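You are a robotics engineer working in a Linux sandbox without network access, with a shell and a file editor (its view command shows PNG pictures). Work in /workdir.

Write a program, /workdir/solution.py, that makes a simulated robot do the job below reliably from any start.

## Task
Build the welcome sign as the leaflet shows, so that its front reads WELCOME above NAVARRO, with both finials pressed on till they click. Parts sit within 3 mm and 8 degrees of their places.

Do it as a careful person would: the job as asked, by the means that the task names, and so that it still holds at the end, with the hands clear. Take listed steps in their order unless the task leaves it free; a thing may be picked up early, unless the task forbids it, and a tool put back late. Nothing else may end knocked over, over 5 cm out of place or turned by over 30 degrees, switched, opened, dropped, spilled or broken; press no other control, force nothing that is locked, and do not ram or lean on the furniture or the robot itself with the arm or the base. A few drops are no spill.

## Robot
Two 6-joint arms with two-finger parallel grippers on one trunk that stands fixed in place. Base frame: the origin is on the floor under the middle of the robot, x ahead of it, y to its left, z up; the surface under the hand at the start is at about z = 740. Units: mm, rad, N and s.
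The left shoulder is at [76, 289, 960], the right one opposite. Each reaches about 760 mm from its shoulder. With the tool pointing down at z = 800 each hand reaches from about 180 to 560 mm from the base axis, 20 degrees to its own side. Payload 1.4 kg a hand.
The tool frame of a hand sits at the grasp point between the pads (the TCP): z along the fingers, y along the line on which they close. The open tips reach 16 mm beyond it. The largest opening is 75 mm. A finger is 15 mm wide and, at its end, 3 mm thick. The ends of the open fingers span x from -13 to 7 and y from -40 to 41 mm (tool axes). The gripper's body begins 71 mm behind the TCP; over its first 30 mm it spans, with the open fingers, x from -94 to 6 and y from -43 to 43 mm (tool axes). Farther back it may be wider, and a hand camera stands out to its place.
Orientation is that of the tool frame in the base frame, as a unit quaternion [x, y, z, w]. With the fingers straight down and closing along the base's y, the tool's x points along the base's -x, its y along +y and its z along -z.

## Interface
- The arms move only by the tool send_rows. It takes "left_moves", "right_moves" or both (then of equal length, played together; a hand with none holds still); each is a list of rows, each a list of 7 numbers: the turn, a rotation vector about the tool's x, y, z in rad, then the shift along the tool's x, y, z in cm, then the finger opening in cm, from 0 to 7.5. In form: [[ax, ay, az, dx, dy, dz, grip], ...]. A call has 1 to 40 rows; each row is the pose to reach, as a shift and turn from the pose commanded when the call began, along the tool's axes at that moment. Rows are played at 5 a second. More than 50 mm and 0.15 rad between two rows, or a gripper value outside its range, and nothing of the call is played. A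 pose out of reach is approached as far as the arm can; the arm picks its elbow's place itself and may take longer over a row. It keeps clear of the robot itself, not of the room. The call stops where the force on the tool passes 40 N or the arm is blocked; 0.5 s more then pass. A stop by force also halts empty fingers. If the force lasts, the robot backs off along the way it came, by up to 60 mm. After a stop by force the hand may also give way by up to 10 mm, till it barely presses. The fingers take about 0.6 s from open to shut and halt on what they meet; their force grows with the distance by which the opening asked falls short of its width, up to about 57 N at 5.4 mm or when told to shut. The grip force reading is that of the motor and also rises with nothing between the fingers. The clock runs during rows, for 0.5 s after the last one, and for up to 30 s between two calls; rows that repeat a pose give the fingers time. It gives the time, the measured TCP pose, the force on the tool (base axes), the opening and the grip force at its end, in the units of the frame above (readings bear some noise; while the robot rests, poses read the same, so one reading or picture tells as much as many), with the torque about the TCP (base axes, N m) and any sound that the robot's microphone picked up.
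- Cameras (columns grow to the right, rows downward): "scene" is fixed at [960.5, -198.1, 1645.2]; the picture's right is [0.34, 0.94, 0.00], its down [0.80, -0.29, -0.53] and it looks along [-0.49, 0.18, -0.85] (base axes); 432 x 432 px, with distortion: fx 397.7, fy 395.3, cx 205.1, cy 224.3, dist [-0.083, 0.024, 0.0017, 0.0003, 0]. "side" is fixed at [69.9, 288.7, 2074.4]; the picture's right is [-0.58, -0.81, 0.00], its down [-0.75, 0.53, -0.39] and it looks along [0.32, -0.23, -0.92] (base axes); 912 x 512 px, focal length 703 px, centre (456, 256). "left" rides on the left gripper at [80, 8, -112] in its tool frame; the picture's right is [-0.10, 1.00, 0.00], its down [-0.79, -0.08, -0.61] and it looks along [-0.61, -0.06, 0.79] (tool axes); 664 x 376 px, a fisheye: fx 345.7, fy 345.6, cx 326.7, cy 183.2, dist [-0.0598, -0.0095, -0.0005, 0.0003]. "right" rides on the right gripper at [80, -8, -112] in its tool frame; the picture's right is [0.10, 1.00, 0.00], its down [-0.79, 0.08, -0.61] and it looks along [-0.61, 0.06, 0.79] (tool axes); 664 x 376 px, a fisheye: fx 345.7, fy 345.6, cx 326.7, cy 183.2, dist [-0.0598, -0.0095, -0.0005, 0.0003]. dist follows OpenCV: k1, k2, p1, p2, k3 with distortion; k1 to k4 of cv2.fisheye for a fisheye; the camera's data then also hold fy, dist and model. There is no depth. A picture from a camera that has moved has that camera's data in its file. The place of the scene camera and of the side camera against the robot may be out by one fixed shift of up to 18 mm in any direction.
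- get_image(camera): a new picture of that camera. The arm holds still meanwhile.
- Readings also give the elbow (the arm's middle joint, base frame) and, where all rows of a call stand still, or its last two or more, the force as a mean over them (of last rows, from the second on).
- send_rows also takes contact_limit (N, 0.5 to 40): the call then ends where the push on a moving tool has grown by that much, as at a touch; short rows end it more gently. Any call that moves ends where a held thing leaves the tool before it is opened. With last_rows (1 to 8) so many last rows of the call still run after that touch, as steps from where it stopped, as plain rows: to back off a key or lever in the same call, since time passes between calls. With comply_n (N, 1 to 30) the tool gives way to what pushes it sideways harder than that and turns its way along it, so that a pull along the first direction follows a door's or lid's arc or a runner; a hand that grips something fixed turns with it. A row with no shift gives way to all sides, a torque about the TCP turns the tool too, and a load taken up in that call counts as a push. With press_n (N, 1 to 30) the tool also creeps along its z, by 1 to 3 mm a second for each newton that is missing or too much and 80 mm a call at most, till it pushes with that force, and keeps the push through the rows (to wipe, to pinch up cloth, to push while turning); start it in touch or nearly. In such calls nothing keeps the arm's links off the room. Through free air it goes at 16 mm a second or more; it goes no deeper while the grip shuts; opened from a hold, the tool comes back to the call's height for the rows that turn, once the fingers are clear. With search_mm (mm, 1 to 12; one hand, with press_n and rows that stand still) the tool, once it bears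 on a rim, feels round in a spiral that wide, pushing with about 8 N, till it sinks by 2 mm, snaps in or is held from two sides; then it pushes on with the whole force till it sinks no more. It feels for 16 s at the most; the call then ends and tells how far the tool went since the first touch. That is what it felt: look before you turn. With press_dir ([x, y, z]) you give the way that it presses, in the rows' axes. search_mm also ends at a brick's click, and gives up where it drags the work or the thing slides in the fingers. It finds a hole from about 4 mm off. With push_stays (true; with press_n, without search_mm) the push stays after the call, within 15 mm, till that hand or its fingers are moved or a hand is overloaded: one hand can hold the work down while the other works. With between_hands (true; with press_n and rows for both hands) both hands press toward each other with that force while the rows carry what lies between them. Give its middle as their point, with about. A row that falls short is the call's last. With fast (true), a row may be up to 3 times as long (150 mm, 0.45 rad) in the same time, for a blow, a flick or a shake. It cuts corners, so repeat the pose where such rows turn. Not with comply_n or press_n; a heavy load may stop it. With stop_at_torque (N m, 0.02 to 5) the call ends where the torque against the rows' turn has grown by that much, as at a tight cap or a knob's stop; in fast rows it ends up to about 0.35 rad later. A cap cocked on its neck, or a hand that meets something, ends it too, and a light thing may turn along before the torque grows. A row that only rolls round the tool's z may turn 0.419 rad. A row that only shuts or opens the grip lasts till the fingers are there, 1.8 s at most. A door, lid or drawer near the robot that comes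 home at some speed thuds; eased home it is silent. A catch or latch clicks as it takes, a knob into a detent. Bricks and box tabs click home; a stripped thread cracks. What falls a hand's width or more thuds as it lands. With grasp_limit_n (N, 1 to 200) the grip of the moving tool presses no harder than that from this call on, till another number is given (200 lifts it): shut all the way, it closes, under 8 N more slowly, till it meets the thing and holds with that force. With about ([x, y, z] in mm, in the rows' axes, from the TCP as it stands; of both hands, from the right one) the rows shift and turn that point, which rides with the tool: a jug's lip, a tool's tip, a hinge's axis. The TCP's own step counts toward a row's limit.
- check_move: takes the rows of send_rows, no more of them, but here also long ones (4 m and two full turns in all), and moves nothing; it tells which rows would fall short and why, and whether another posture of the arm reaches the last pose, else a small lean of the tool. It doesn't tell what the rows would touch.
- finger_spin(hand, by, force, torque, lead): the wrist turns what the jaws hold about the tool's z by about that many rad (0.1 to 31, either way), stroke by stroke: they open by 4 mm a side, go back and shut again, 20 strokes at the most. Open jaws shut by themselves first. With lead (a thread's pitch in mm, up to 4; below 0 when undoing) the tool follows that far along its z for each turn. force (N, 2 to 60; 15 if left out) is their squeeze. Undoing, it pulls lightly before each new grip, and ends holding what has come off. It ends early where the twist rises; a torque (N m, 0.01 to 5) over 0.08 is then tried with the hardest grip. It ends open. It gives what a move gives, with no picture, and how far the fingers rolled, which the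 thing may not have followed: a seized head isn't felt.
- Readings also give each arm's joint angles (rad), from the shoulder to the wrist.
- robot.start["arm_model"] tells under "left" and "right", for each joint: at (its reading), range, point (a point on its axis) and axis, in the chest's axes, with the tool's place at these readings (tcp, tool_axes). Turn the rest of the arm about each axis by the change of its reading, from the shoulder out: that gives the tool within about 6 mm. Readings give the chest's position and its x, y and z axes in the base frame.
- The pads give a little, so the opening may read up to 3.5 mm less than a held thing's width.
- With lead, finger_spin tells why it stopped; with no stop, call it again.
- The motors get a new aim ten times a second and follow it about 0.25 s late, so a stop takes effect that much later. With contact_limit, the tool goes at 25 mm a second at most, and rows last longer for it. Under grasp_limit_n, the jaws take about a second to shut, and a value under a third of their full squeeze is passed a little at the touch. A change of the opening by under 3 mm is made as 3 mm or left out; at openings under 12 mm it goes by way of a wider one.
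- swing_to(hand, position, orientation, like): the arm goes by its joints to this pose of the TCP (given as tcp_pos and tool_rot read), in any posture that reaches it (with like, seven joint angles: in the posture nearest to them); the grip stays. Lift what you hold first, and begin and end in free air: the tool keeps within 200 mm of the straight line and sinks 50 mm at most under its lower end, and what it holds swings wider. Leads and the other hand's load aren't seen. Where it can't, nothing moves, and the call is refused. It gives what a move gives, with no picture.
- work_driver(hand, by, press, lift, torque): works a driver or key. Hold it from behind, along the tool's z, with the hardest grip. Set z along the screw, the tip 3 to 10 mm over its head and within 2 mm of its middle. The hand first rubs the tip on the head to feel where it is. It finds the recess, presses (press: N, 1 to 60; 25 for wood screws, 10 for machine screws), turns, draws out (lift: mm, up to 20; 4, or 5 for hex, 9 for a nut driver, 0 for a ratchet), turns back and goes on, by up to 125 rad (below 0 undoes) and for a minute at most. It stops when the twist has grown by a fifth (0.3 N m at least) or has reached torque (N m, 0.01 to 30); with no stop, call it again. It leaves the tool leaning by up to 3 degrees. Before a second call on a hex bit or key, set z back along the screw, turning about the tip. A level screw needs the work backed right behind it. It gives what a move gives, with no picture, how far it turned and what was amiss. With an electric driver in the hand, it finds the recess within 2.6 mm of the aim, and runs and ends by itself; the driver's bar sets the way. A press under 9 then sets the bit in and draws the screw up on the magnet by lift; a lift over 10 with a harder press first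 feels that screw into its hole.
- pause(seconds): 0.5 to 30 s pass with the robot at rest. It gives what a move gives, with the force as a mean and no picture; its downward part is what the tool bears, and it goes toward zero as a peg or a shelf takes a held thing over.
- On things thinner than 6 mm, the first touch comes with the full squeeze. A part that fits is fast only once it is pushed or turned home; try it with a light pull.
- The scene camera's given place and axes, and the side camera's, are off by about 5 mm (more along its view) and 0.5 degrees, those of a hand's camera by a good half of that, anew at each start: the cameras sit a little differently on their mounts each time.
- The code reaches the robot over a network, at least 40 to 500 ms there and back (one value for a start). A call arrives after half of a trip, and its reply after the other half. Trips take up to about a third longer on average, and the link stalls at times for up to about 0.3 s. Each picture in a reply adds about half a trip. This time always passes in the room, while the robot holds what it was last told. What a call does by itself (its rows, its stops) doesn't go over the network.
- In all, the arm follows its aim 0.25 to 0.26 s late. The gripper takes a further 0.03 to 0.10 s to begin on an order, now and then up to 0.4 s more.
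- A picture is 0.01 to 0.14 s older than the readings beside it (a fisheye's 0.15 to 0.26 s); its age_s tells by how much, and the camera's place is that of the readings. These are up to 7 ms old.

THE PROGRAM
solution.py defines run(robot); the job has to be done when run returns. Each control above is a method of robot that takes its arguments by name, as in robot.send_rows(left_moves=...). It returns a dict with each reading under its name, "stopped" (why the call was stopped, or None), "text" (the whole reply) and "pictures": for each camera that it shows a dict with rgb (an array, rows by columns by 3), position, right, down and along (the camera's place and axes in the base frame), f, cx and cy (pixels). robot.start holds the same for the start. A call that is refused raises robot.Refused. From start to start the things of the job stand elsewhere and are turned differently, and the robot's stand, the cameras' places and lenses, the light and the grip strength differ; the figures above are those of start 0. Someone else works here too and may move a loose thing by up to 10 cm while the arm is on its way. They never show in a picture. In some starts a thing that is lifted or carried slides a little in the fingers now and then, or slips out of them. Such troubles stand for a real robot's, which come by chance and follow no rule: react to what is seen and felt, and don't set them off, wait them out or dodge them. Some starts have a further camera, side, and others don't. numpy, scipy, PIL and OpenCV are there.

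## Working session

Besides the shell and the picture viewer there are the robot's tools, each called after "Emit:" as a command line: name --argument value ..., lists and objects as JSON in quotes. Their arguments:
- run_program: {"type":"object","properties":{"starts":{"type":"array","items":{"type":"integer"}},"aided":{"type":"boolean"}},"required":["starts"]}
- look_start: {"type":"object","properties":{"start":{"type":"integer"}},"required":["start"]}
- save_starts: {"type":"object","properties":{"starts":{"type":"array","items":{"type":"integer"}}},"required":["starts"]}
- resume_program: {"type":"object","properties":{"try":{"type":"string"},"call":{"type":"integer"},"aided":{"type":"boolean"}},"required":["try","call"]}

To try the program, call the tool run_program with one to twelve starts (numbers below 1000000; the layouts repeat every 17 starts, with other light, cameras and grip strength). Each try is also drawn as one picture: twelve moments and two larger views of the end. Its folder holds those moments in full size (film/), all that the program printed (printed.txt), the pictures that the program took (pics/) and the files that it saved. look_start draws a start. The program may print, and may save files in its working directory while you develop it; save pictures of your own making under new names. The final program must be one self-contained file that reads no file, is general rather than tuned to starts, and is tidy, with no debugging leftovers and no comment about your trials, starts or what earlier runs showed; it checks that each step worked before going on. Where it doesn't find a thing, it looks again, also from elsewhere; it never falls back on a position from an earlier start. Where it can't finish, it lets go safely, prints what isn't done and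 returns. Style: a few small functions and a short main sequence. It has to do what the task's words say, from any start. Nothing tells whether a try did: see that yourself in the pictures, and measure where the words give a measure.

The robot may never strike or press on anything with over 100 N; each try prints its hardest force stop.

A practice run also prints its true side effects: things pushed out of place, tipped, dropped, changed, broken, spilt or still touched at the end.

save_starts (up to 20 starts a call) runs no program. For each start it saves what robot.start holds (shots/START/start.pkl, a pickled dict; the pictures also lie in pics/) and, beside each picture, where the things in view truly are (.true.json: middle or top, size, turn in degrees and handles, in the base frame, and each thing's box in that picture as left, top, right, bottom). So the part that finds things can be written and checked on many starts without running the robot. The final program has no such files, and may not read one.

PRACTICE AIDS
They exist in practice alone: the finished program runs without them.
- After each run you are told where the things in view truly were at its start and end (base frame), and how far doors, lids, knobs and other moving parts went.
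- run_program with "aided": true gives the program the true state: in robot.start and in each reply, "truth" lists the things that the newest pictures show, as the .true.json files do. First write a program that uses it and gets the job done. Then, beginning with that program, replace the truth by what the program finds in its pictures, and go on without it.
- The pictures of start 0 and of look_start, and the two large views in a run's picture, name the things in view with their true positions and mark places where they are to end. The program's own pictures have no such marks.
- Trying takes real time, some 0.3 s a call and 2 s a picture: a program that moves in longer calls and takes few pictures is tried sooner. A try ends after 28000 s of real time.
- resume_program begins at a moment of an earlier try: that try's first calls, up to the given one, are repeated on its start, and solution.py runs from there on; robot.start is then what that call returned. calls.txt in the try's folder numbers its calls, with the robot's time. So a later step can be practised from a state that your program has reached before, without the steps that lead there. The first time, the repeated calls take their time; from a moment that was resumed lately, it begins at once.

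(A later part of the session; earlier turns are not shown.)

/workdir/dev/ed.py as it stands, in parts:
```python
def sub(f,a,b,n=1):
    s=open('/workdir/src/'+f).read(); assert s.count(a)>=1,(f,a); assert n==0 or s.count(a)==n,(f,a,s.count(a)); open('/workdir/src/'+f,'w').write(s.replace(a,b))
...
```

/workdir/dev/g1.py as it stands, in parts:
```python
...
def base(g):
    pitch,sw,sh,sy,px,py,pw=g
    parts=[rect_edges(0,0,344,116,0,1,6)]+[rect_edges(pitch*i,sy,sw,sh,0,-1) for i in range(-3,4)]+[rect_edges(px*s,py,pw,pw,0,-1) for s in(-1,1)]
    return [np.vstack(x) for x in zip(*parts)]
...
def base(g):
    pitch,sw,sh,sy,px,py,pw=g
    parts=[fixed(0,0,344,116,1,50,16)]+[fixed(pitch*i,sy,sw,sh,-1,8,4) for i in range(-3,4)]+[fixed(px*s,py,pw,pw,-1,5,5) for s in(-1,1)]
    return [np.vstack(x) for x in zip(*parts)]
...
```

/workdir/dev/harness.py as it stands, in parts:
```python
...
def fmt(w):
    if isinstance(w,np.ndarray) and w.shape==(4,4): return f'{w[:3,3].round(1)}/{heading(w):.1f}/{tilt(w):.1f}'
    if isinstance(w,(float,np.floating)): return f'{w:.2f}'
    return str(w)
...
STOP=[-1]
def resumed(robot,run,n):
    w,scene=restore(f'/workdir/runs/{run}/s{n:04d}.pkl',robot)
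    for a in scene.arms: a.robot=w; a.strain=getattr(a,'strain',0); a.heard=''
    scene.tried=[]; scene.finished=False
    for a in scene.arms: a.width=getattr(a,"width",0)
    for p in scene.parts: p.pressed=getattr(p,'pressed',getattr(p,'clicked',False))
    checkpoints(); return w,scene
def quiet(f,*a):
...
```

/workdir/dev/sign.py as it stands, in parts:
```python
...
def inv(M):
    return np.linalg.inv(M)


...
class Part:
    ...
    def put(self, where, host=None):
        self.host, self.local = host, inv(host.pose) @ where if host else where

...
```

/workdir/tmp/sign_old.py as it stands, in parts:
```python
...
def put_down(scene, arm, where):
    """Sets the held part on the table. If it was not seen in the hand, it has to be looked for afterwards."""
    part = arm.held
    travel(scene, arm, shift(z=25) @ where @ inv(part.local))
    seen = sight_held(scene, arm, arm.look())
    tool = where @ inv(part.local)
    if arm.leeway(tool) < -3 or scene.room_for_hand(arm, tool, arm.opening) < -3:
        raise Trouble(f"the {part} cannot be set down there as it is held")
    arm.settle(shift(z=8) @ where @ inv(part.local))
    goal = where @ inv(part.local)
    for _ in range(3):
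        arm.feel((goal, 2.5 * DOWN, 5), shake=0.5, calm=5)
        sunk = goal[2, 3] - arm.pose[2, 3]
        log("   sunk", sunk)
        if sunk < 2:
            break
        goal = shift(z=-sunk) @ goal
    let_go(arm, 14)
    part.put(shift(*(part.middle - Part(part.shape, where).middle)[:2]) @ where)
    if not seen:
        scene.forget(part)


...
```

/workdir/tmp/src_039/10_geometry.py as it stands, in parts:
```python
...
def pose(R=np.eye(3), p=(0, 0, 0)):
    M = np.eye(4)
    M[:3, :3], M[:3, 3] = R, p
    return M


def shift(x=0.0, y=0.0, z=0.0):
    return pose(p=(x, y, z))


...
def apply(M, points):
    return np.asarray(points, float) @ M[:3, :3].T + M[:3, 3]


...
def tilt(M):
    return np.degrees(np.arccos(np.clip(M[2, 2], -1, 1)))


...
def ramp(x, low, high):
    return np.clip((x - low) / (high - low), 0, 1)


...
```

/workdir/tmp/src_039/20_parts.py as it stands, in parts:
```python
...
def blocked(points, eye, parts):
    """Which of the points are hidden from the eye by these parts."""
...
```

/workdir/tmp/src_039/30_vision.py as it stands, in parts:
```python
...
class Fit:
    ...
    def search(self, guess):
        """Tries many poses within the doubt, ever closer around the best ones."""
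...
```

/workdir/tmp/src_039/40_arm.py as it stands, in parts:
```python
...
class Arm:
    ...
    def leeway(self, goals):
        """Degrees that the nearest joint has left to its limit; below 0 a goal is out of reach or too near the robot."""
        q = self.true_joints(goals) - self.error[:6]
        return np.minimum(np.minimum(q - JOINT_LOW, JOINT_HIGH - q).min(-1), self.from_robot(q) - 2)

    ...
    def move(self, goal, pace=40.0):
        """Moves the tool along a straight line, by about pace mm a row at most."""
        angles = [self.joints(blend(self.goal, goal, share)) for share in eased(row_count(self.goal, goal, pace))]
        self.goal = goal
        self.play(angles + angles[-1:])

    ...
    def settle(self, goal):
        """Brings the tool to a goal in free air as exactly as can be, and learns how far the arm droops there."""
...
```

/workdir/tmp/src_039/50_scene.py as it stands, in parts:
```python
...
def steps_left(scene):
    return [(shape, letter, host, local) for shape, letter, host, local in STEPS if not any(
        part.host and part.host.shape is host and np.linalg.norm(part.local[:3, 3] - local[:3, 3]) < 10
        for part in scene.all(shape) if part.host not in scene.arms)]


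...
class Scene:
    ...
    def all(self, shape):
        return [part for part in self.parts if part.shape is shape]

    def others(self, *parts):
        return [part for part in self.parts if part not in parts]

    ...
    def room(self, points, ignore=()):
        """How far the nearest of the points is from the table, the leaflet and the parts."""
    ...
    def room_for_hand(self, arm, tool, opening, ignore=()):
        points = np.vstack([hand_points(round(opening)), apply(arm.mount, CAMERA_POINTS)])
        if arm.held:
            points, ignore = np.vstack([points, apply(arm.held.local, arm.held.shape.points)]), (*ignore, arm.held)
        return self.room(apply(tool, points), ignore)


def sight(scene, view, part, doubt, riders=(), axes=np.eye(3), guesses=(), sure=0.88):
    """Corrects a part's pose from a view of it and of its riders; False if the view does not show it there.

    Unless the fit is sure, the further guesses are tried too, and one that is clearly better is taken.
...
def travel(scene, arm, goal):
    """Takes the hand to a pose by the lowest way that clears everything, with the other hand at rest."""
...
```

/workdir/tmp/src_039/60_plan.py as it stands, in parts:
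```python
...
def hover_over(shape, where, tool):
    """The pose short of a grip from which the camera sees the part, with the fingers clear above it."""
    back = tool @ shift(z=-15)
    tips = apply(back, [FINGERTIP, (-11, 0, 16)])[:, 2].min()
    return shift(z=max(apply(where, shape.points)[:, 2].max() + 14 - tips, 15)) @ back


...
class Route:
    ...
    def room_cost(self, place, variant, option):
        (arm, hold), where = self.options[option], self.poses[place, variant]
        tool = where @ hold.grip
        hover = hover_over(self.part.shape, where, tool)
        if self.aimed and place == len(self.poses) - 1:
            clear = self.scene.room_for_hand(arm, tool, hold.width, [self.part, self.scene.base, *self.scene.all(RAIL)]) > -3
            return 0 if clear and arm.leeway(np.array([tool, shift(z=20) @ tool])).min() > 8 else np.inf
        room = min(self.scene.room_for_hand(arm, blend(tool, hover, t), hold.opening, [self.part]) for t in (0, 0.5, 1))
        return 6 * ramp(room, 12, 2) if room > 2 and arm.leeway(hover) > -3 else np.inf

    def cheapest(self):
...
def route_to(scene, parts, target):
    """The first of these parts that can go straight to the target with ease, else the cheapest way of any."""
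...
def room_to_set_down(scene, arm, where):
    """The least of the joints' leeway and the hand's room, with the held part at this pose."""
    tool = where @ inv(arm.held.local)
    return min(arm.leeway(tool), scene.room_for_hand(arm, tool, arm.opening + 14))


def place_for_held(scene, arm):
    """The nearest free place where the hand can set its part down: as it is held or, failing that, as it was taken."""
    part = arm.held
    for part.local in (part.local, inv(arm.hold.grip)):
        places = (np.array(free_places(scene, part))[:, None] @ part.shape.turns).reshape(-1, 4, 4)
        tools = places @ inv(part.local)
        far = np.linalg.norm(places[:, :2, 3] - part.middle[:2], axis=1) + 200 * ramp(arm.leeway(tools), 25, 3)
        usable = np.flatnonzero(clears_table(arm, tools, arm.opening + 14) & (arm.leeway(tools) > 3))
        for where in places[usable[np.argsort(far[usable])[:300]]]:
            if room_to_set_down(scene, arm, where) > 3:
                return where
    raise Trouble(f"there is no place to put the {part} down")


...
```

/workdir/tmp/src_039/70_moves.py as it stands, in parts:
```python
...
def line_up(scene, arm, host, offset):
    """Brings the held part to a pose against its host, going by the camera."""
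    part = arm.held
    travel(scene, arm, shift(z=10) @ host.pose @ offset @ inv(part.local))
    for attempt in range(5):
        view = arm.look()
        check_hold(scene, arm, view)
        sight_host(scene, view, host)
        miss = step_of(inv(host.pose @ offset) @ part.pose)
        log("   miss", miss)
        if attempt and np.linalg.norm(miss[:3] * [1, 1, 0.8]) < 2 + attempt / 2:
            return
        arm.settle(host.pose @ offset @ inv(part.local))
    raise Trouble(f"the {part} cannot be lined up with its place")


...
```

```bash
cd /workdir/dev; cat > t62.py <<'E'
"first miss of each block placement"
import re,glob,numpy as np
rows=[]
for f in sorted(glob.glob('/workdir/runs/0[34][0-9]_start*/log.txt')):
    L=open(f).read().splitlines(); first=False; what=''
    for l in L:
        m=re.search(r'\] take (\w+)',l)
        if m: what=m[1]; first=True
        m=re.search(r'miss \[(.*)\]',l)
        if m and first:
            first=False; rows.append((what,f.split('/')[3],np.array(m[1].split(),float)))
for w in('letter','post','rail','finial'):
    A=np.array([r[2] for r in rows if r[0]==w]); print(w,len(A)); print(np.percentile(A[:,:3],[0,1,5,50,95,99,100],axis=0).round(1).T)
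print([(r[0],r[1],r[2][:3]) for r in rows if r[2][2]>16])
E
python3 t62.py
```

```text
letter 546
[[ -8.9  -4.2  -3.2  -0.4   2.3   3.8   5. ]
 [-13.6  -3.3  -1.8   2.6   6.    7.5   8. ]
 [  2.6   3.9   5.2  10.9  14.2  16.   25. ]]
post 83
[[-7.2 -6.4 -5.3 -1.4  3.   4.   5.1]
 [-4.9 -3.7 -2.5  1.7  4.2  5.5  6.6]
 [ 6.7  7.5  9.1 12.2 14.5 16.1 20.8]]
rail 39
[[-4.7 -4.3 -3.7 -1.   1.4  5.7  7.5]
 [-7.5 -7.3 -5.9 -3.3 -1.6 -1.3 -1.2]
 [-3.2 -1.8  1.1  5.3  8.2  9.7 10.4]]
finial 70
[[-4.7 -4.1 -2.4  1.2  4.5  5.   5.1]
 [-9.1 -7.2 -4.8 -1.1  1.3  2.7  3. ]
 [ 2.7  2.8  6.3  9.4 13.3 13.8 14.6]]
[('letter', '030_start29', array([-3.6 ,  0.55, 25.05])), ('post', '035_start39', array([-1.16, -2.15, 20.8 ])), ('letter', '035_start40', array([-4.14,  4.02, 16.93])), ('letter', '035_start43', array([-0.85,  2.74, 16.31])), ('letter', '040_start63', array([-7.87, -5.56, 24.4 ])), ('letter', '040_start65', array([-2.29,  2.96, 16.3 ])), ('letter', '040_start69', array([-8.89,  7.95, 23.69]))]
```

```bash
cd /workdir/dev; python3 - <<'E'
from ed import *
sub('70_moves.py','''    part = arm.held
    travel(scene, arm, shift(z=10) @ host.pose @ offset @ inv(part.local))
''','''    part = arm.held
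    travel(scene, arm, host.pose @ shift(3, 0, 10) @ offset @ inv(part.local))
''')
sub('70_moves.py','''            return
        arm.settle(host.pose @ offset @ inv(part.local))
''','''            return
        if miss[2] > 18:  # it rests on the letter beside its slot
            arm.move(host.pose @ shift(5, 0, miss[2] + 6) @ offset @ inv(part.local), 6)
        arm.settle(host.pose @ offset @ inv(part.local))
''')
sub('50_scene.py','''        return self.room(apply(tool, points), ignore)
''','''        return self.room(apply(tool, points), ignore)

    def hidden(self, arm, tool, part, where):
        """The share of a part at this pose that the others hide from the hand's camera."""
        return blocked(apply(where, part.shape.points), (tool @ arm.mount)[:3, 3], self.others(part)).mean()
''')
sub('60_plan.py','''        return 6 * ramp(room, 12, 2) if room > 2 and arm.leeway(hover) > -3 else np.inf
''','''        if room <= 2 or arm.leeway(hover) <= -3:
            return np.inf
        return 6 * ramp(room, 12, 2) + 25 * ramp(self.scene.hidden(arm, hover, self.part, where), 0.6, 0.9)
''')
sub('60_plan.py','''            if room_to_set_down(scene, arm, where) > 3:
''','''            tool = where @ inv(part.local)
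            if room_to_set_down(scene, arm, where) > 3 and scene.hidden(arm, hover_over(part.shape, where, tool), part, where) < 0.3:
''')
E
./build.sh; cat > t63.py <<'E'
from harness import *
import time
class R: pass
for run,n in (('040_start69',555),('040_start66',504),('040_start69',474)):
    _,scene=pickle.load(open(f'/workdir/runs/{run}/s{n:04d}.pkl','rb'))
    scene.tried=[]
    sign.log=lambda *a:None
    shape,letter,host,local=steps_left(scene)[0]; host=scene.all(host)[0]
    loose=[p for p in scene.all(shape) if p.letter==letter and not p.host]
    t=time.time(); r=route_to(scene,loose,host.pose@local)
    print(run,n,letter,r.total,r.arrives,r.arm.name,180-tilt(r.start@r.hold.grip),scene.hidden(r.arm,hover_over(shape,r.start,r.start@r.hold.grip),r.part,r.start),time.time()-t)
    if n==474:
        arm=r.arm; p=r.part; arm.pose=r.end@r.hold.grip; p.put(r.end,arm); arm.held=p; arm.hold=r.hold; arm.opening=31
        for _ in range(3):
            t=time.time(); print(fmt(place_for_held(scene,arm)),time.time()-t)
E
python3 t63.py
```

```text
040_start69 555 O 34.00476971028249 False right 45.45214786217869 0.0 2.51789927482605
040_start66 504 M 33.80893178005731 False left 29.960259402757714 0.0 1.736276626586914
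040_start69 474 O 14.940000001341105 True right 25.126659431388873 0.0 0.20680665969848633
[ 587.8 -112.   739.9]/-59.5/0.0 0.07819151878356934
[350.3 -36.7 739.9]/-87.6/0.0 0.06404662132263184
[351.7 -39.1 739.9]/-39.2/0.0 0.07148909568786621
```

```bash
cd /workdir; cat > solution.py <<'E'
import sys; sys.path.insert(0,'/workdir/dev')
from harness import *
def run(robot):
    w,scene=resumed(robot,'040_start69',474); STOP[0]=1
    old=sign.travel
    def travel(scene,arm,goal):
        if sys._getframe(1).f_code.co_name=='line_up':
            goal=shift(*scene.base.pose[:3,0]*-13)@goal
        return old(scene,arm,goal)
    sign.travel=travel
    quiet(sign.assemble,scene)
E
```

```text
(no output)
```

Emit:
resume_program --try "040_start69" --call 474

```text
start 69: the program ran to its end; ended at 1175 s after 42 calls; force stops 0; side effects: none; picture: runs/041_start69/film.png
truly, at the start (base frame, mm): sign base middle [529.0, 46.0, 753.0], turned -99.0 degrees; sign post middle [614.0, 416.0, 808.0], turned -90.0 degrees; sign post middle [614.0, 346.0, 808.0], turned -90.0 degrees; letter rail middle [382.0, 47.0, 751.0], turned -90.0 degrees; letter block middle [566.0, -339.0, 763.0], turned -112.0 degrees; letter block middle [530.0, 390.0, 763.0], turned -101.0 degrees; letter block middle [377.0, -264.0, 763.0], turned -71.0 degrees; letter block middle [405.0, 404.0, 763.0], turned -80.0 degrees; letter block middle [650.0, -85.0, 763.0], turned -64.0 degrees; letter block middle [618.0, 266.0, 763.0], turned -115.0 degrees; letter block middle [479.0, -226.0, 763.0], turned -105.0 degrees; letter block middle [484.0, 355.0, 763.0], turned -59.0 degrees; letter block middle [459.0, -300.0, 763.0], turned -62.0 degrees; letter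 block middle [320.0, 376.0, 763.0], turned -97.0 degrees; letter block middle [508.0, 272.0, 763.0], turned -93.0 degrees; letter block middle [649.0, -222.0, 763.0], turned -134.0 degrees
truly, at the end (base frame, mm): sign base middle [446.0, 15.0, 753.0], turned -88.0 degrees; sign post middle [475.0, 166.0, 808.0], turned -88.0 degrees; sign post middle [484.0, -133.0, 808.0], turned -178.0 degrees; letter rail middle [479.0, 17.0, 843.0], turned -88.0 degrees; letter block middle [475.0, 131.0, 865.0], turned -88.0 degrees; letter block middle [477.0, 93.0, 865.0], turned -88.0 degrees; letter block middle [478.0, 55.0, 865.0], turned -88.0 degrees; letter block middle [479.0, 17.0, 865.0], turned -88.0 degrees; letter block middle [416.0, -100.0, 777.0], turned -88.0 degrees; letter block middle [481.0, -59.0, 865.0], turned -88.0 degrees; letter block middle [479.0, -226.0, 763.0], turned -105.0 degrees; letter block middle [408.0, 128.0, 777.0], turned -90.0 degrees; letter block middle [412.0, 14.0, 777.0], turned -89.0 degrees; letter block middle [411.0, 52.0, 777.0], turned -88.0 degrees; letter block middle [409.0, 90.0, 777.0], turned -90.0 degrees; letter block middle [415.0, -61.0, 777.0], turned -88.0 degrees
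[516 1175s] == advance 1
STUCK stop for dev
```

```bash
cd /workdir; cut -c1-140 runs/041_start69/log.txt
```

```text
[474 0s] == advance 3
[474 0s] take letter O right [ 461.2 -371.4  739.8]/-102.7/0.2 lean 25.13 final True
[477 1078s]    settled [-1.21  1.58 -0.03] [ 0.05 -0.06  0.1  -0.27 -0.22 -0.08]
[478 1078s]    sight letter O [-0.69  1.78 -2.13  0.36 -0.17  1.31] 0.94 70
[479 1082s]    at grip [-0.08 -1.78  0.22  0.04 -0.02  0.11]
[480 1083s]    gripped 31.30 [ 0.26 -0.84  0.04 -0.07  0.24  0.01]
[482 1085s]    sight letter O [ 0.15  0.57  0.06  0.37 -0.   -0.08] 0.81 48
[482 1085s]    reads letter O O 0.62
[484 1091s]    sight letter O [-0.04 -0.52  0.14 -0.45 -0.06  0.04] 0.89 47
[484 1091s]    sight rail [ 1.71  2.47  0.35 -1.09 -0.07 -0.2 ] 0.76 539
[484 1091s]    miss [-18.86   8.21  24.17   3.82   0.6   -0.2 ]
[486 1098s]    settled [ 1.28 -0.32  0.05] [ 0.15 -0.12  0.15 -0.08 -0.19  0.06]
[487 1098s]    sight letter O [ 0.17  1.43 -1.18 -1.64  0.02 -0.28] 0.89 47
[487 1098s]    sight rail [-0.   -2.79  0.34  0.73 -0.24 -0.1 ] 0.77 623
[487 1098s]    miss [-0.17  4.54 -2.43 -3.46  0.23 -0.4 ]
[488 1102s]    settled [1.55 0.27 1.18] [ 0.07 -0.03  0.01 -0.08 -0.17  0.02]
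[489 1102s]    sight letter O [-0.16 -0.14  0.11  0.28  0.02 -0.03] 0.83 47
[489 1102s]    sight rail [-0.49 -1.15  0.24  0.51 -0.18 -0.01] 0.72 623
[489 1102s]    miss [ 0.48 -1.89 -0.95  0.43 -0.01 -0.08]
[490 1111s]    seated? [ 0.23 -1.1  -2.69 -0.35 -0.26 -0.14]
[494 1117s]    sight rail [-0.98 -1.75  0.45  0.65 -0.23  0.34] 0.79 571
[494 1117s]    sight letter O [ 0.63  0.25 -0.41  0.51  0.06  0.17] 1.00 52
[494 1117s]    sits letter O [ 0.63  0.25 -0.41  0.51  0.06  0.17]
[494 1117s] == advance 2
[494 1117s] take letter M left [620.8 265.2 739.7]/-115.5/0.2 lean 30.17 final True
[497 1129s]    settled [-2.12  0.64 -0.68] [-0.06  0.05  0.11 -0.2   0.09  0.04]
[498 1129s]    sight letter M [ 1.42  3.6  -2.19  1.54 -0.07  0.36] 0.93 70
[499 1132s]    at grip [-0.   -0.19  0.65 -0.18 -0.41 -0.02]
[500 1134s]    gripped 31.30 [-0.11 -0.46  0.74 -0.03 -0.21 -0.07]
[502 1135s]    sight letter M [-0.04 -0.43  0.12 -1.18  0.17 -0.01] 0.77 48
[502 1135s]    reads letter M M 0.39
[504 1143s]    sight letter M [-0.61 -0.23  0.    0.39  0.14 -0.07] 0.75 48
[504 1143s]    sight rail [-1.56  5.37  1.55 -0.54 -0.14  0.26] 0.73 485
[504 1143s]    miss [-7.51  3.83 24.84  3.99 -0.91  0.41]
[506 1150s]    settled [ 1.22 -0.06  4.01] [ 0.01 -0.02  0.27 -0.03  0.   -0.03]
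[507 1153s]    settled [-0.6  -1.16 -3.19] [ 0.04 -0.18  0.07  0.04  0.12 -0.01]
[508 1156s]    settled [-0.18  0.02  0.38] [-0.02 -0.32  0.81 -0.72  0.01  0.07]
[509 1156s]    sight letter M [ 0.33 -0.45  0.34 -0.31  0.07  0.  ] 0.73 48
[509 1156s]    sight rail [ 0.67 -3.29  1.58  0.22 -0.28 -0.31] 0.71 527
[509 1156s]    miss [-0.21  4.41 -0.91 -1.01  0.17  0.07]
[510 1160s]    settled [ 0.65 -0.21 -0.99] [-0.01 -0.29  0.67 -0.54 -0.04 -0.08]
[511 1160s]    sight letter M [ 0.02 -0.21  0.14  0.14  0.05 -0.05] 0.81 48
[511 1160s]    sight rail [-0.76 -0.61  1.4   0.19 -0.21  0.21] 0.69 554
[511 1160s]    miss [ 0.18 -0.58  1.94  0.08 -0.31 -0.31]
[512 1169s]    seated? [ 0.77  0.13 -1.98 -0.05  0.02 -0.05]
[516 1175s]    sight rail [ 0.44 -0.3   1.06  0.59 -0.1  -0.02] 0.83 489
[516 1175s]    sight letter M [ 0.57  0.71 -0.24  1.02 -0.4  -0.09] 0.94 52
[516 1175s]    sits letter M [ 0.57  0.71 -0.24  1.02 -0.4  -0.09]
[516 1175s] == advance 1
STUCK stop for dev
```

```bash
cd /workdir; cat dev/build.sh; cat src/10_geometry.py src/33_read.py
```

```text
#!/bin/bash
cd /workdir/src; python3 - <<'PY'
import glob
open('/workdir/dev/sign.py','w').write('\n\n'.join(open(f).read().strip('\n')+'\n' for f in sorted(glob.glob('[0-9]*.py'))))
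PY
python3 /workdir/dev/final.py
"""Builds the welcome sign: WELCOME on the rail above NAVARRO on the base.

The arms first calibrate themselves on the sign's base. Every part is then found by fitting
its edges in the hand cameras, before it is taken, while it is held and after it is let go.
Lengths are in mm, poses are 4 x 4 matrices in the robot's base frame.
"""
import contextlib
import copy
import functools
import itertools

import cv2
import numpy as np
from scipy.optimize import least_squares, linear_sum_assignment
from scipy.spatial.transform import Rotation

cv2.setNumThreads(1)

TABLE = 740.0
DICE = np.random.default_rng(0)


class Trouble(Exception):
    """A step did not work out, and is worth another try."""


class Stuck(Exception):
    """The job cannot be taken further."""


def log(*words):
    pass


# ---------------------------------------------------------------- poses

def pose(R=np.eye(3), p=(0, 0, 0)):
    M = np.eye(4)
    M[:3, :3], M[:3, 3] = R, p
    return M


def shift(x=0.0, y=0.0, z=0.0):
    return pose(p=(x, y, z))


def turn(x=0.0, y=0.0, z=0.0):
    """A turn given as a rotation vector in degrees."""
    return pose(cv2.Rodrigues(np.radians([x, y, z]))[0])


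def nudge(step):
    """The pose for a shift (mm) and a rotation vector (degrees)."""
    return shift(*step[:3]) @ turn(*step[3:6])


def step_of(M):
    return np.r_[M[:3, 3], Rotation.from_matrix(M[:3, :3]).as_rotvec(degrees=True)]


def inv(M):
    return np.linalg.inv(M)


def apply(M, points):
    return np.asarray(points, float) @ M[:3, :3].T + M[:3, 3]


def unit(v):
    return v / np.maximum(np.linalg.norm(v, axis=-1, keepdims=True), 1e-9)


def heading(M):
    """The direction of a pose's x axis on the table, in degrees."""
    return np.degrees(np.arctan2(M[1, 0], M[0, 0]))


def tilt(M):
    return np.degrees(np.arccos(np.clip(M[2, 2], -1, 1)))


def level(M, z):
    """The pose set upright at a height."""
    return shift(*M[:2, 3], z) @ turn(z=heading(M))


def blend(A, B, t):
    """The pose a share t of the straight way from A to B."""
    spin = step_of(inv(A) @ B)[3:] * t
    return pose((A @ turn(*spin))[:3, :3], A[:3, 3] + (B[:3, 3] - A[:3, 3]) * t)


def aim(position, yaw=0.0, lean=0.0):
    """A tool pose that points down and leans outward, toward the direction yaw."""
    return shift(*position) @ turn(z=yaw) @ turn(y=180 - lean)


def ramp(x, low, high):
    return np.clip((x - low) / (high - low), 0, 1)


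# ---------------------------------------------------------------- kinematics

UPPER_ARM, FOREARM, FOREARM_BEND = 264.0, np.hypot(245, 60), np.degrees(np.arctan2(60, 245))
WRIST, REACH, CRANK = 74.0, 166.2, 44.0
JOINT_LOW = np.array([-110, -85, FOREARM_BEND + 14, -86, -85, -115])
JOINT_HIGH = np.array([110, 115, 170, 86, 85, 115])


def hinge(axis, degrees):
    """Turns about the x, y or z axis (0, 1 or 2), for one angle or many."""
    i, j, angle = (axis + 1) % 3, (axis + 2) % 3, np.radians(degrees)
    M = np.zeros(np.shape(angle) + (4, 4))
    M[..., i, i] = M[..., j, j] = np.cos(angle)
    M[..., j, i], M[..., i, j], M[..., axis, axis], M[..., 3, 3] = np.sin(angle), -np.sin(angle), 1, 1
    return M


LINKS = ((2, shift(20)), (1, shift(z=UPPER_ARM) @ turn(y=-90)), (1, shift(245, 0, 60)), (1, shift(WRIST)),
         (2, np.eye(4)), (0, shift(REACH, 0, -CRANK) @ turn(y=90)))


def forward(side, q):
    """Tool poses for joint angles in degrees (one set or many); side is 1 for the left arm, -1 for the right."""
    M = shift(60, 300 * side, 960)
    for joint, (axis, link) in enumerate(LINKS):
        M = M @ hinge(axis, q[..., joint]) @ link
    return M


def inverse(side, M):
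    """Joint angles for tool poses (one or many); a pose too far away gives a stretched arm."""
    x, y, z, p = (M[..., :3, i] for i in range(4))
    wx, wy, wz = np.moveaxis(p - REACH * z - CRANK * x - [60, 300 * side, 960], -1, 0)
    swing = np.arctan2(wy, wx)
    out = np.stack([np.cos(swing), np.sin(swing), 0 * swing], -1)
    across = np.cross([0, 0, 1], out)
    yaw = np.arcsin(np.clip((z * across).sum(-1), -1, 1))
    pitch = np.arctan2(-z[..., 2], (z * out).sum(-1))
    up = out * np.sin(pitch)[..., None] + np.cos(pitch)[..., None] * [0, 0, 1]
    roll = np.arctan2((y * up).sum(-1), -(x * up).sum(-1))
    r, h = np.hypot(wx, wy) - 20 - WRIST * np.cos(pitch), wz + WRIST * np.sin(pitch)
    bend = np.arccos(np.clip((r * r + h * h - UPPER_ARM ** 2 - FOREARM ** 2) / (2 * UPPER_ARM * FOREARM), -1, 1))
    lift = np.arctan2(r, h) - np.arctan2(FOREARM * np.sin(bend), UPPER_ARM + FOREARM * np.cos(bend))
    elbow = bend + np.radians(FOREARM_BEND)
    return np.degrees(np.stack([swing, lift, elbow, pitch - lift - elbow + np.pi / 2, yaw, roll], -1))


# ---------------------------------------------------------------- reading a block's letter

GLYPHS = {  # width and height in mm, and strokes as x-y digit pairs on a grid from 0 to 8
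    "A": (19, 22, "004880 2262"), "C": (19, 21, "827150301103051738587786"), "E": (16, 21, "80000888 0474"),
    "L": (15, 21, "080080"), "M": (18, 18, "0008418880"), "N": (16, 22, "00088088"),
    "O": (18, 19, "50718385775838170503113050"), "R": (17, 22, "00086887856303 4380"),
    "V": (19, 22, "084088"), "W": (20, 16, "0820476088")}
FACES = ((shift(0, -8, 29) @ turn(x=90), 1.0), (shift(0, 0, 46), 0.43))
FLIPS = (np.eye(4), turn(z=180), shift(z=46) @ turn(x=180), shift(z=46) @ turn(y=180))


def glyph(letter, size):
    """The letter as a dark-on-white picture of 27 by 29 pixels of a millimetre."""
    width, height, strokes = GLYPHS[letter]
    picture = np.full((29 * 4, 27 * 4), 255, np.uint8)
    for stroke in strokes.split():
        points = (np.array(list(stroke), float).reshape(-1, 2) / 8 - 0.5) * [width, -height] * size
        cv2.polylines(picture, [np.int32(points * 4 + [54, 58])], False, 0, 14, cv2.LINE_AA)
    return cv2.GaussianBlur(np.float32(cv2.resize(picture, (27, 29), interpolation=cv2.INTER_AREA)), (0, 0), 1.0)


TEMPLATES = {letter: [glyph(letter, size) for size in (0.92, 1.0, 1.08)] for letter in GLYPHS}


def letter_scores(view, where, others=()):
    """How well each letter matches the front and top of a block at this pose; above 0 speaks for it."""
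    scores = np.zeros(len(GLYPHS))
    for face, scale in FACES:
        grid = plane(where @ face, np.arange(-15, 16) * scale, np.arange(16, -17, -1) * scale)
        pixels = view.project(grid)
        detail = np.linalg.det([pixels[16, 17] - pixels[16, 16], pixels[17, 16] - pixels[16, 16]])
        inner = grid[5:-5:2, 5:-5:2].reshape(-1, 3)
        seen = (view.shows(inner) & ~blocked(inner, view.eye, others)).mean()
        if detail > 0.1 and seen > 0.9:
            picture = view.light(pixels).mean(-1)
            picture = np.minimum(picture / (cv2.blur(cv2.dilate(picture, np.ones((7, 7))), (7, 7)) + 0.02), 0.92)
            match = [max(cv2.matchTemplate(picture, t, cv2.TM_CCOEFF_NORMED).max() for t in sizes) for sizes in TEMPLATES.values()]
            scores += (np.array(match) * ramp(picture[5:-5, 5:-5].std(), 0.02, 0.05) - 0.5) * min(detail, 1)
    return scores
```

```bash
cd /workdir; cat src/35_find.py src/45_calibrate.py
```

```text
# ---------------------------------------------------------------- finding parts on the table

CELL = 2.0
MAP_X, MAP_Y = np.arange(132, 900, CELL), np.arange(-680, 680, CELL)


def column_map(views, colour, heights, known=()):
    """For each place on the table, how many of the views show this colour at all the heights above it.

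    What the known parts account for is left out.
    """
    bodies = [apply(part.pose, solid.points + 2 * np.sign((solid.points - solid.centre).round(3)))
              for part in known for solid in part.shape.solids if solid.colour == colour]
    total, seen = np.zeros((2, len(MAP_Y), len(MAP_X)), np.float32)
    for view in views:
        pixels, unknown = [view.pixels_at(height) for height in heights], blank(view.clear, map(view.project, bodies))
        clear = np.min([sample(unknown, p) for p in pixels], axis=0) * ramp(from_point(view.eye), 650, 350)
        total += clear * np.min([sample(view.colours[colour], p) for p in pixels], axis=0)
        seen += clear
    return np.float32((total + 0.003) / (seen + 0.01))


def from_point(point):
    """A map of the distance from a point."""
    return np.hypot(*np.meshgrid(MAP_X - point[0], MAP_Y - point[1]))


def footprints(chart, size, yaws, least):
    """Poses on the table where the chart shows a rectangle of this size, the clearest first."""
    radius = int(np.hypot(*size) / 2 / CELL) + 4
    x, y = np.meshgrid(*[np.arange(-radius, radius + 1) * CELL] * 2)
    scores = []
    for yaw in np.radians(yaws):
        beyond = np.maximum(np.abs(x * np.cos(yaw) + y * np.sin(yaw)) - size[0] / 2,
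                            np.abs(y * np.cos(yaw) - x * np.sin(yaw)) - size[1] / 2)
        inside, ring = ramp(beyond, 0.5, -1.5), (beyond > 1) & (beyond < 6)
        scores.append(cv2.filter2D(chart, -1, np.float32(inside / inside.sum() - 0.8 * ring / ring.sum())))
    best, which = np.max(scores, axis=0), np.argmax(scores, axis=0)
    rows, columns = np.nonzero((best > least) & (best == cv2.dilate(best, np.ones((7, 7)))))
    order = np.argsort(-best[rows, columns])
    return [shift(MAP_X[c], MAP_Y[r], TABLE) @ turn(z=yaws[which[r, c]]) for r, c in zip(rows[order], columns[order])]


def base_spots(view):
    """The poses at which the view may show the sign's base."""
    return [spot @ shift(z=26) for spot in footprints(column_map([view], WOOD, [26]), (344, 116), np.arange(-140, -39, 3), 0.25)[:4]]


def best_views(views, shape, where):
    """The views that show most of a part at this pose, the best first."""
    points = apply(where, shape.points)
    shown = {view: view.shows(points).mean() for view in views}
    return sorted((view for view in views if shown[view] > 0.65),
                  key=lambda view: np.linalg.norm(view.eye - points.mean(0)) / shown[view] ** 4)


def read_block(fits, flips):
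    """The block that these fits show, turned so that its letter reads right, with each letter's score."""
    first = fits[0].pose
    turns = [min(FLIPS, key=lambda flip: np.linalg.norm(step_of(inv(first) @ fit.pose @ flip))) for fit in fits]
    scores = np.array([sum(letter_scores(fit.views[0], fit.pose @ t @ flip, fit.others) for fit, t in zip(fits, turns))
                       for flip in flips])
    best = (scores.max(1) + 0.08 * (np.arange(len(flips)) == 0)).argmax()  # the top of an N or O reads both ways
    return Part(BLOCK, first @ FLIPS[best], scores[best])


def sunk(shape, where, others):
    """How deep a part at this pose would be in the table or in other parts."""
    points = apply(where, shape.points)
    return -min(0, points[:, 2].min() - TABLE, *(distances(points, other).min() for other in others))


def fits_near(views, shape, guess, doubt, others):
    """How well the views bear out a guess, from 0 to 1, and their good fits that agree with the best one, which comes first."""
    least = 0.75 if doubt is PROPPED else shape.least
    doubt = np.multiply(doubt, [1, 1, 1, 0.3, 0.3, 0.3] if shape in (RAIL, HOLDER) else 1)
    fits = sorted((Fit([view], shape, guess, doubt, others) for view in best_views(views, shape, guess)[:3]), key=lambda fit: -fit.share * fit.good(0))
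    agreed = [fit for fit in fits if fit.good(least) and distances(apply(fit.pose, shape.points), Part(shape, fits[0].pose)).max() < 9
              and sunk(shape, fit.pose, others) < sunk(shape, guess, others) + 6]
    return np.mean([fit.share if fit in agreed else 0.3 for fit in fits] or [0]), agreed


def part_at(views, shape, guesses, doubt, others):
    """The part that the views show best near one of the guesses, or None.

    One view will do if it is a very clear one, or if the part stands as it did at the start.
    """
    support, fits = max((fits_near(views, shape, guess, doubt, others) for guess in guesses), key=lambda found: found[0])
    if fits:
        part = read_block(fits, FLIPS[:2] if doubt is UPRIGHT else FLIPS) if shape is BLOCK else Part(shape, fits[0].pose)
        part.support, read = support - 0.12 * (doubt is PROPPED), part.scores.max() if shape is BLOCK else 1
        plain = doubt is UPRIGHT and read > 0.15
        return part if plain or ((len(fits) > 1 or part.support > 0.75) and read > -0.05) else None


FORWARD, BACKWARD, SIDEWAYS = turn(x=90), turn(x=-90), turn(y=90)
LARGE = (  # how parts stand or lie: the heights to look for their colour at, their outline and their turns
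    (RAIL, [4, 21], (344, 32), [np.eye(4)]), (HOLDER, [3, 22], (140, 70), [np.eye(4)]))
STANDING = (*LARGE, (BLOCK, [10, 25, 40], (34, 20), [np.eye(4)]), (FINIAL, [8, 29], (22, 22), [np.eye(4)]),
            (POST, [28, 54, 80], (26, 26), [turn(z=yaw) for yaw in (0, 30, 60)]))
FALLEN = ((BLOCK, [4, 14], (32, 46), [FORWARD]), (BLOCK, [6, 28], (46, 18), [SIDEWAYS]),
          (FINIAL, [8, 16], (22, 36), [turn(x=86), turn(x=-86)]), (RAIL, [31], (344, 22), [FORWARD, BACKWARD]),
          (POST, [6, 20], (24, 76), [shift(y=-12) @ FORWARD, shift(y=12) @ BACKWARD]))
UPRIGHT, FLAT, PROPPED = (5, 5, 0.5, 0.5, 0.5, 10), (5, 5, 1.5, 1.5, 1.5, 10), (6, 6, 6, 14, 14, 14)
STOCK = {RAIL: 1, HOLDER: 1, BLOCK: 14, POST: 2, FINIAL: 2}


def lacking(parts, shape):
    return sum(part.shape is shape for part in parts) < STOCK[shape]


def wanted(parts, part):
    """Whether such a part is lacking, and no other one is where it is."""
    foot = apply(part.pose, [0, 0, 22]) if part.shape is POST else part.middle
    return lacking(parts, part.shape) and all(distances(np.array([part.middle, foot]), other).min() > 3 for other in parts)


def guesses_for(views, parts, area, looks, floor=0):
    """Lacking shapes, each with a group of poses at which the views may show it, on a floor that high above the table."""
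    for shape, heights, size, facings in (look for look in looks if lacking(parts, look[0])):
        for holder in (part for part in parts if part.shape is HOLDER and shape is POST and tilt(facings[0]) < 45):
            yield from ((shape, [holder.pose @ shift(x, 0, 24 - TENON)]) for x in (-35, 35))
        chart = column_map(views, shape.solids[0].colour, np.add(heights, floor), parts) * area
        count = 2 * (STOCK[shape] - sum(part.shape is shape for part in parts)) + 2
        for spot in footprints(chart, size, np.arange(-180, 0, 3 if shape is RAIL else 10), 0.25)[:count]:
            yield shape, [shift(z=floor) @ spot @ shift(*facing[:3, 3]) @ resting(shape, facing) for facing in facings]


def sightings(views, parts, groups, doubt):
    """The lacking parts that the views show near these groups of guesses."""
    for shape, guesses in groups:
        if wanted(parts, Part(shape, guesses[0])):
            part = part_at(views, shape, guesses, doubt, list(parts))
            if part:
                log("   seen", part, part.pose, part.support)
                yield part


def admit(parts, seen):
    for part in seen:
        if wanted(parts, part):
            log("found", part, part.pose, part.support)
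            parts.append(part)


def stray(views, parts, floors):
    """The place, on one of the floors, where the views show the colour of a lacking part most clearly, or None."""
    colours = {shape.solids[0].colour for shape in (BLOCK, FINIAL, POST, RAIL) if lacking(parts, shape)}
    best = (0.35, None)
    for (floor, area), colour in itertools.product(floors, colours):
        chart = cv2.blur(area * column_map(views, colour, [floor + 11], parts), (9, 9))
        row, column = np.unravel_index(chart.argmax(), chart.shape)
        best = max(best, (chart.max(), np.array([MAP_X[column], MAP_Y[row], TABLE + floor + 11])), key=lambda found: found[0])
    return best[1]
# ---------------------------------------------------------------- calibration

UNCALIBRATED = (10, 9, 9, 2.2, 2.2, 2.5)
HIGH = 935.0


def looking_at(arm, point, yaw, lean, distance):
    """The tool pose from which the camera sees the point clear of the fingers."""
    tool = aim((0, 0, 0), yaw, lean)
    return shift(*(point - apply(tool @ arm.mount, np.array([0, -0.25, 0.97]) * distance))) @ tool


def find_base(view):
    """The fit of the sign's base wherever the view shows it, or None."""
    fits = [Fit([view], BASE, spot, UNCALIBRATED) for spot in base_spots(view)]
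    return max((fit for fit in fits if fit.good(0.5, 120)), key=lambda fit: fit.met, default=None)


def first_sight_of_base(arm):
    for x, y, yaw, lean in ((440, 120, -10, 22), (330, 80, -10, 8), (400, 160, -25, 12), (330, 0, 0, 15)):
        arm.move(aim((x, y * arm.side, HIGH + 25), yaw * arm.side, lean))
        view = arm.look()
        fit = find_base(view)
        if fit:
            return view, fit.pose
    raise Trouble("the sign's base was not found")


def varied_outlooks(arm, view, base, count):
    """Tool poses that show the whole base, in postures as unlike as can be, in a handy order."""
    outline = apply(base, BASE.edges(np.array([0, 0, 200]))[::4, :3])
    goals = []
    for yaw, lean, along, across, far in np.random.default_rng(0).uniform((-75, -5, -80, -50, 200), (35, 45, 80, 50, 390), (900, 5)):
        goal = looking_at(arm, apply(base, [along, across, 0]), yaw * arm.side, lean, far)
        if goal[2, 3] > HIGH - 20 and goal[1, 3] * arm.side > -60 and goal[0, 3] < base[0, 3] + 40 and arm.leeway(goal) > 4:
            if view.shows(apply(view.tool @ inv(goal), outline)).mean() > 0.88:
                goals.append(goal)
    angles = inverse(arm.side, np.array([view.tool] + goals))
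    apart = np.linalg.norm(angles[:, None] - angles, axis=-1)
    chosen, tour = [0], [0]
    for _ in goals[:count]:
        chosen.append(apart[chosen].min(0).argmax())
    while len(tour) < len(chosen):
        tour.append(min(set(chosen) - set(tour), key=lambda i: apart[tour[-1], i]))
    return [goals[i - 1] for i in tour[1:]]


def calibration_views(arm):
    """Views of the base from many sides, each with the base's pose in it."""
    view, base = first_sight_of_base(arm)
    sights = []
    for goal in varied_outlooks(arm, view, base, 10):
        arm.move(goal)
        view = arm.look()
        fit = Fit([view], BASE, base, UNCALIBRATED)
        fit = fit if fit.good(0.78, 200) else find_base(view)
        if fit and fit.good(0.7, 200):
            sights.append((view, base := fit.pose))
    arm.move(arm.rest)
    return sights


def calibrate_mount(arm, views):
    """Finds where the camera sits against the fingers."""
    fits = [(view, Fit([view], Fingers(), view.tool, (4, 4, 4, 0, 0, 0))) for view in views]
    shifts = [(inv(view.tool) @ fit.pose)[:3, 3] for view, fit in fits if fit.good(0.6)]
    if shifts:
        arm.mount = shift(*-np.median(shifts, axis=0)) @ arm.mount


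def calibrate(arms):
    """Finds the errors of both arms' joints and returns the pose of the base."""
    for arm in arms:
        arm.anchor()
        arm.move(arm.rest)
    for _ in range(3):
        sights = [calibration_views(arm) for arm in arms]
        if min(map(len, sights)) < 5:
            continue
        for arm, seen in zip(arms, sights):
            calibrate_mount(arm, [view for view, _ in seen])
        first = sights[0][0][1]
        doubt = np.r_[ERROR_DOUBT, ERROR_DOUBT]

        def base_at(x):
            return shift(x[-3], x[-2], TABLE + 26) @ turn(z=x[-1])

        def misfits(x):
            return np.array([step_of(inv(base_at(x) @ inv(base) @ view.camera @ inv(arm.mount)) @ arm.corrected(view.read, error))
                             for arm, seen, error in zip(arms, sights, np.split(x[:-3], 2)) for view, base in seen])

        x = np.r_[0 * doubt, first[:2, 3], heading(first)]
        for loss in ("linear", "soft_l1"):
            x = least_squares(lambda x: np.r_[(misfits(x) / [1, 1, 1, 0.2, 0.2, 0.2]).ravel(), x[:-3] / doubt],
                              x, loss=loss, f_scale=1.5, diff_step=None, x_scale=np.r_[doubt, 3, 3, 1], max_nfev=8).x
        log("calibration", len(sights[0]), len(sights[1]), np.median(np.abs(misfits(x)), 0), np.abs(misfits(x)).max(0), x[:6], x[17:23])
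        if np.percentile(np.linalg.norm(misfits(x)[:, :3], axis=1), 80) < 3:
            for arm, error in zip(arms, np.split(x[:-3], 2)):
                arm.error = error
                arm.note(arm.reply)
                arm.goal = arm.corrected(arm.command, error)
            return base_at(x)
    raise Trouble("the arms could not be calibrated on the sign's base")
```

```bash
cd /workdir/dev; cat > unused.py <<'E'
"names that are defined but never read; locals that are never read"
import ast,sys,collections
src=open('final_solution.py').read(); T=ast.parse(src)
reads=collections.Counter()
for n in ast.walk(T):
    if isinstance(n,ast.Name) and isinstance(n.ctx,ast.Load): reads[n.id]+=1
    if isinstance(n,ast.Attribute) and isinstance(n.ctx,ast.Load): reads[n.attr]+=1
for n in ast.walk(T):
    if isinstance(n,(ast.FunctionDef,ast.ClassDef)) and not reads[n.name] and not n.name.startswith('__'): print('def',n.name)
    if isinstance(n,ast.Attribute) and isinstance(n.ctx,ast.Store) and not reads[n.attr]: print('attr',n.attr,n.lineno)
    if isinstance(n,(ast.Import,ast.ImportFrom)):
        for a in n.names:
            if not reads[(a.asname or a.name)]: print('import',a.name)
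for n in T.body:
    if isinstance(n,ast.Assign):
        for m in ast.walk(n):
            if isinstance(m,ast.Name) and isinstance(m.ctx,ast.Store) and not reads[m.id]: print('global',m.id)
for f in ast.walk(T):
    if isinstance(f,ast.FunctionDef):
        L={m.id for m in ast.walk(f) if isinstance(m,ast.Name) and isinstance(m.ctx,ast.Load)}
        for m in ast.walk(f):
            if isinstance(m,ast.Name) and isinstance(m.ctx,ast.Store) and m.id not in L and m.id!='_': print('local',f.name,m.id)
        for a in f.args.args:
            if a.arg not in L and a.arg!='self': print('arg',f.name,a.arg)
print(max(map(len,src.splitlines())), len(src.splitlines()))
print(sorted(((f.end_lineno-f.lineno+1,f.name) for f in ast.walk(T) if isinstance(f,ast.FunctionDef)),reverse=True)[:10])
E
python3 unused.py; grep -n 'log\b\|open(\|pickle\|truth\|start [0-9]' final_solution.py
```

```text
def run
global COLOURS
arg edges eye
151 2005
[(35, '__init__'), (32, 'calibrate'), (25, 'advance'), (24, 'survey'), (21, 'take'), (21, 'search'), (21, 'put_down'), (21, 'find_again'), (21, '__init__'), (20, 'play')]
400:        warm, cold = np.log(red / green), np.log(blue / green)
```

```bash
cd /workdir; awk 'length>128 {print FILENAME":"FNR": "$0}' src/*.py | grep -v 'log("'; cat dev/final.py
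```

```text
src/20_parts.py:153:                       Box((15.6, 15.6, TENON), (0, 0, TENON / 2), WOOD), Rod(PIN, SHOULDER, POST_TOP, PALE)], symmetry=4, least=0.6)
src/20_parts.py:217:     holes = [hole for hole in host.shape.holes if all(distances(apply(host.pose, hole[:, :3]), part).min() > 3 for part in riders)]
src/33_read.py:37:             match = [max(cv2.matchTemplate(picture, t, cv2.TM_CCOEFF_NORMED).max() for t in sizes) for sizes in TEMPLATES.values()]
src/35_find.py:46:     return [spot @ shift(z=26) for spot in footprints(column_map([view], WOOD, [26]), (344, 116), np.arange(-140, -39, 3), 0.25)[:4]]
src/35_find.py:77:     fits = sorted((Fit([view], shape, guess, doubt, others) for view in best_views(views, shape, guess)[:3]), key=lambda fit: -fit.share * fit.good(0))
src/35_find.py:78:     agreed = [fit for fit in fits if fit.good(least) and distances(apply(fit.pose, shape.points), Part(shape, fits[0].pose)).max() < 9
src/40_arm.py:142:             angles += [self.joints(blend(start, goal, t)) + strain + (give - strain) * t for t in np.arange(1, count + 1) / count]
src/45_calibrate.py:33:     for yaw, lean, along, across, far in np.random.default_rng(0).uniform((-75, -5, -80, -50, 200), (35, 45, 80, 50, 390), (900, 5)):
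src/45_calibrate.py:89:             return np.array([step_of(inv(base_at(x) @ inv(base) @ view.camera @ inv(arm.mount)) @ arm.corrected(view.read, error))
src/50_scene.py:29:     return np.vstack([rings, skin(np.array([-44, 0, -110]), np.array([53, 50, 41]), 18), skin(np.array([-44, 0, -185]), np.full(3, 33), 22)])
src/50_scene.py:34:     return np.vstack([skin([-2, 0, 16], np.array([9, opening / 2 + 2, 0]), 99), skin([-44, 0, -110], np.array([56, 53, 44]), 199)])
src/50_scene.py:69:         self.area = np.float32((self.from_edge > 14) & (self.from_leaflet > 12) & (reach < 800) & (np.abs(MAP_Y) < 620)[:, None])
src/50_scene.py:154:         better = [fit for fit in fits if fit.good(max(best.share + 0.05, 0.6 if riders else 0.68), 18) and fit.met > 1.1 * best.met]
src/50_scene.py:279:         admit(scene.parts, sightings(views, scene.parts, guesses_for(views, scene.parts, area, LARGE if lost else STANDING), UPRIGHT))
src/60_plan.py:41:     RAIL: [slot_pinch(0, lean) for lean in (25, 30, 35, 40, 45, 52)] + [Hold(aim((0, 0, -8), 0, lean), 32, 3) for lean in range(-10, 41, 10)]
src/60_plan.py:42:     + [Hold(shift(z=-11) @ side @ aim((0, 0, 10), 0, lean), 22, 3) for side in (FORWARD, BACKWARD) for lean in range(-10, 41, 10)],
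src/60_plan.py:117:             usable[-1] &= hold.final and (self.part.shape in (BLOCK, RAIL, BASE) or arm is self.scene.nearer_arm(self.poses[-1, 0, :3, 3]))
src/60_plan.py:191:             if room_to_set_down(scene, arm, where) > 3 and scene.hidden(arm, hover_over(part.shape, where, tool), part, where) < 0.3:
src/60_plan.py:200:     goals = [shift(x, y, TABLE + 26) @ turn(z=yaw) for x in range(440, 530, 20) for y in range(-60, 101, 20) for yaw in (-100, -90, -80)]
src/60_plan.py:212:         distances(apply(part.pose, part.shape.points), ghost).min() < min(7, distances(apply(part.pose, part.shape.points), scene.base).min() - 1)
src/70_moves.py:74:     if np.linalg.norm(grip[:3, 3] - (start @ hold.grip)[:3, 3]) > 16 or scene.room_for_hand(arm, grip, hold.opening, [part]) < -2:
src/70_moves.py:77:     arm.feel((shift(z=10) @ grip, NO_FORCE, row_count(arm.goal, grip, 20)), (grip, DOWN * 2 * pinch, 3), calm=5 + 3 * pinch, shake=0.5)
src/80_main.py:37:     loose = sorted((part for part in scene.all(shape) if part.letter == letter and not part.host), key=lambda part: -part.middle[1])
src/80_main.py:70:         goals = [looking_at(arm, middle, heading(scene.base.pose) + 90, lean, DICE.uniform(220, 250)) for lean in range(25, 50, 5)]
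"writes dev/final_solution.py: sign.py without its development logging"
import re, ast
s = open('/workdir/dev/sign.py').read()
s = s.replace('def log(*words):\n    pass\n\n\n', '')
s = ''.join(l for l in s.splitlines(True) if not re.match(r'\s*log\(', l))
assert not re.search(r'(?<![.\w])log\(', s)
ast.parse(s)
open('/workdir/dev/final_solution.py', 'w').write(s)
```

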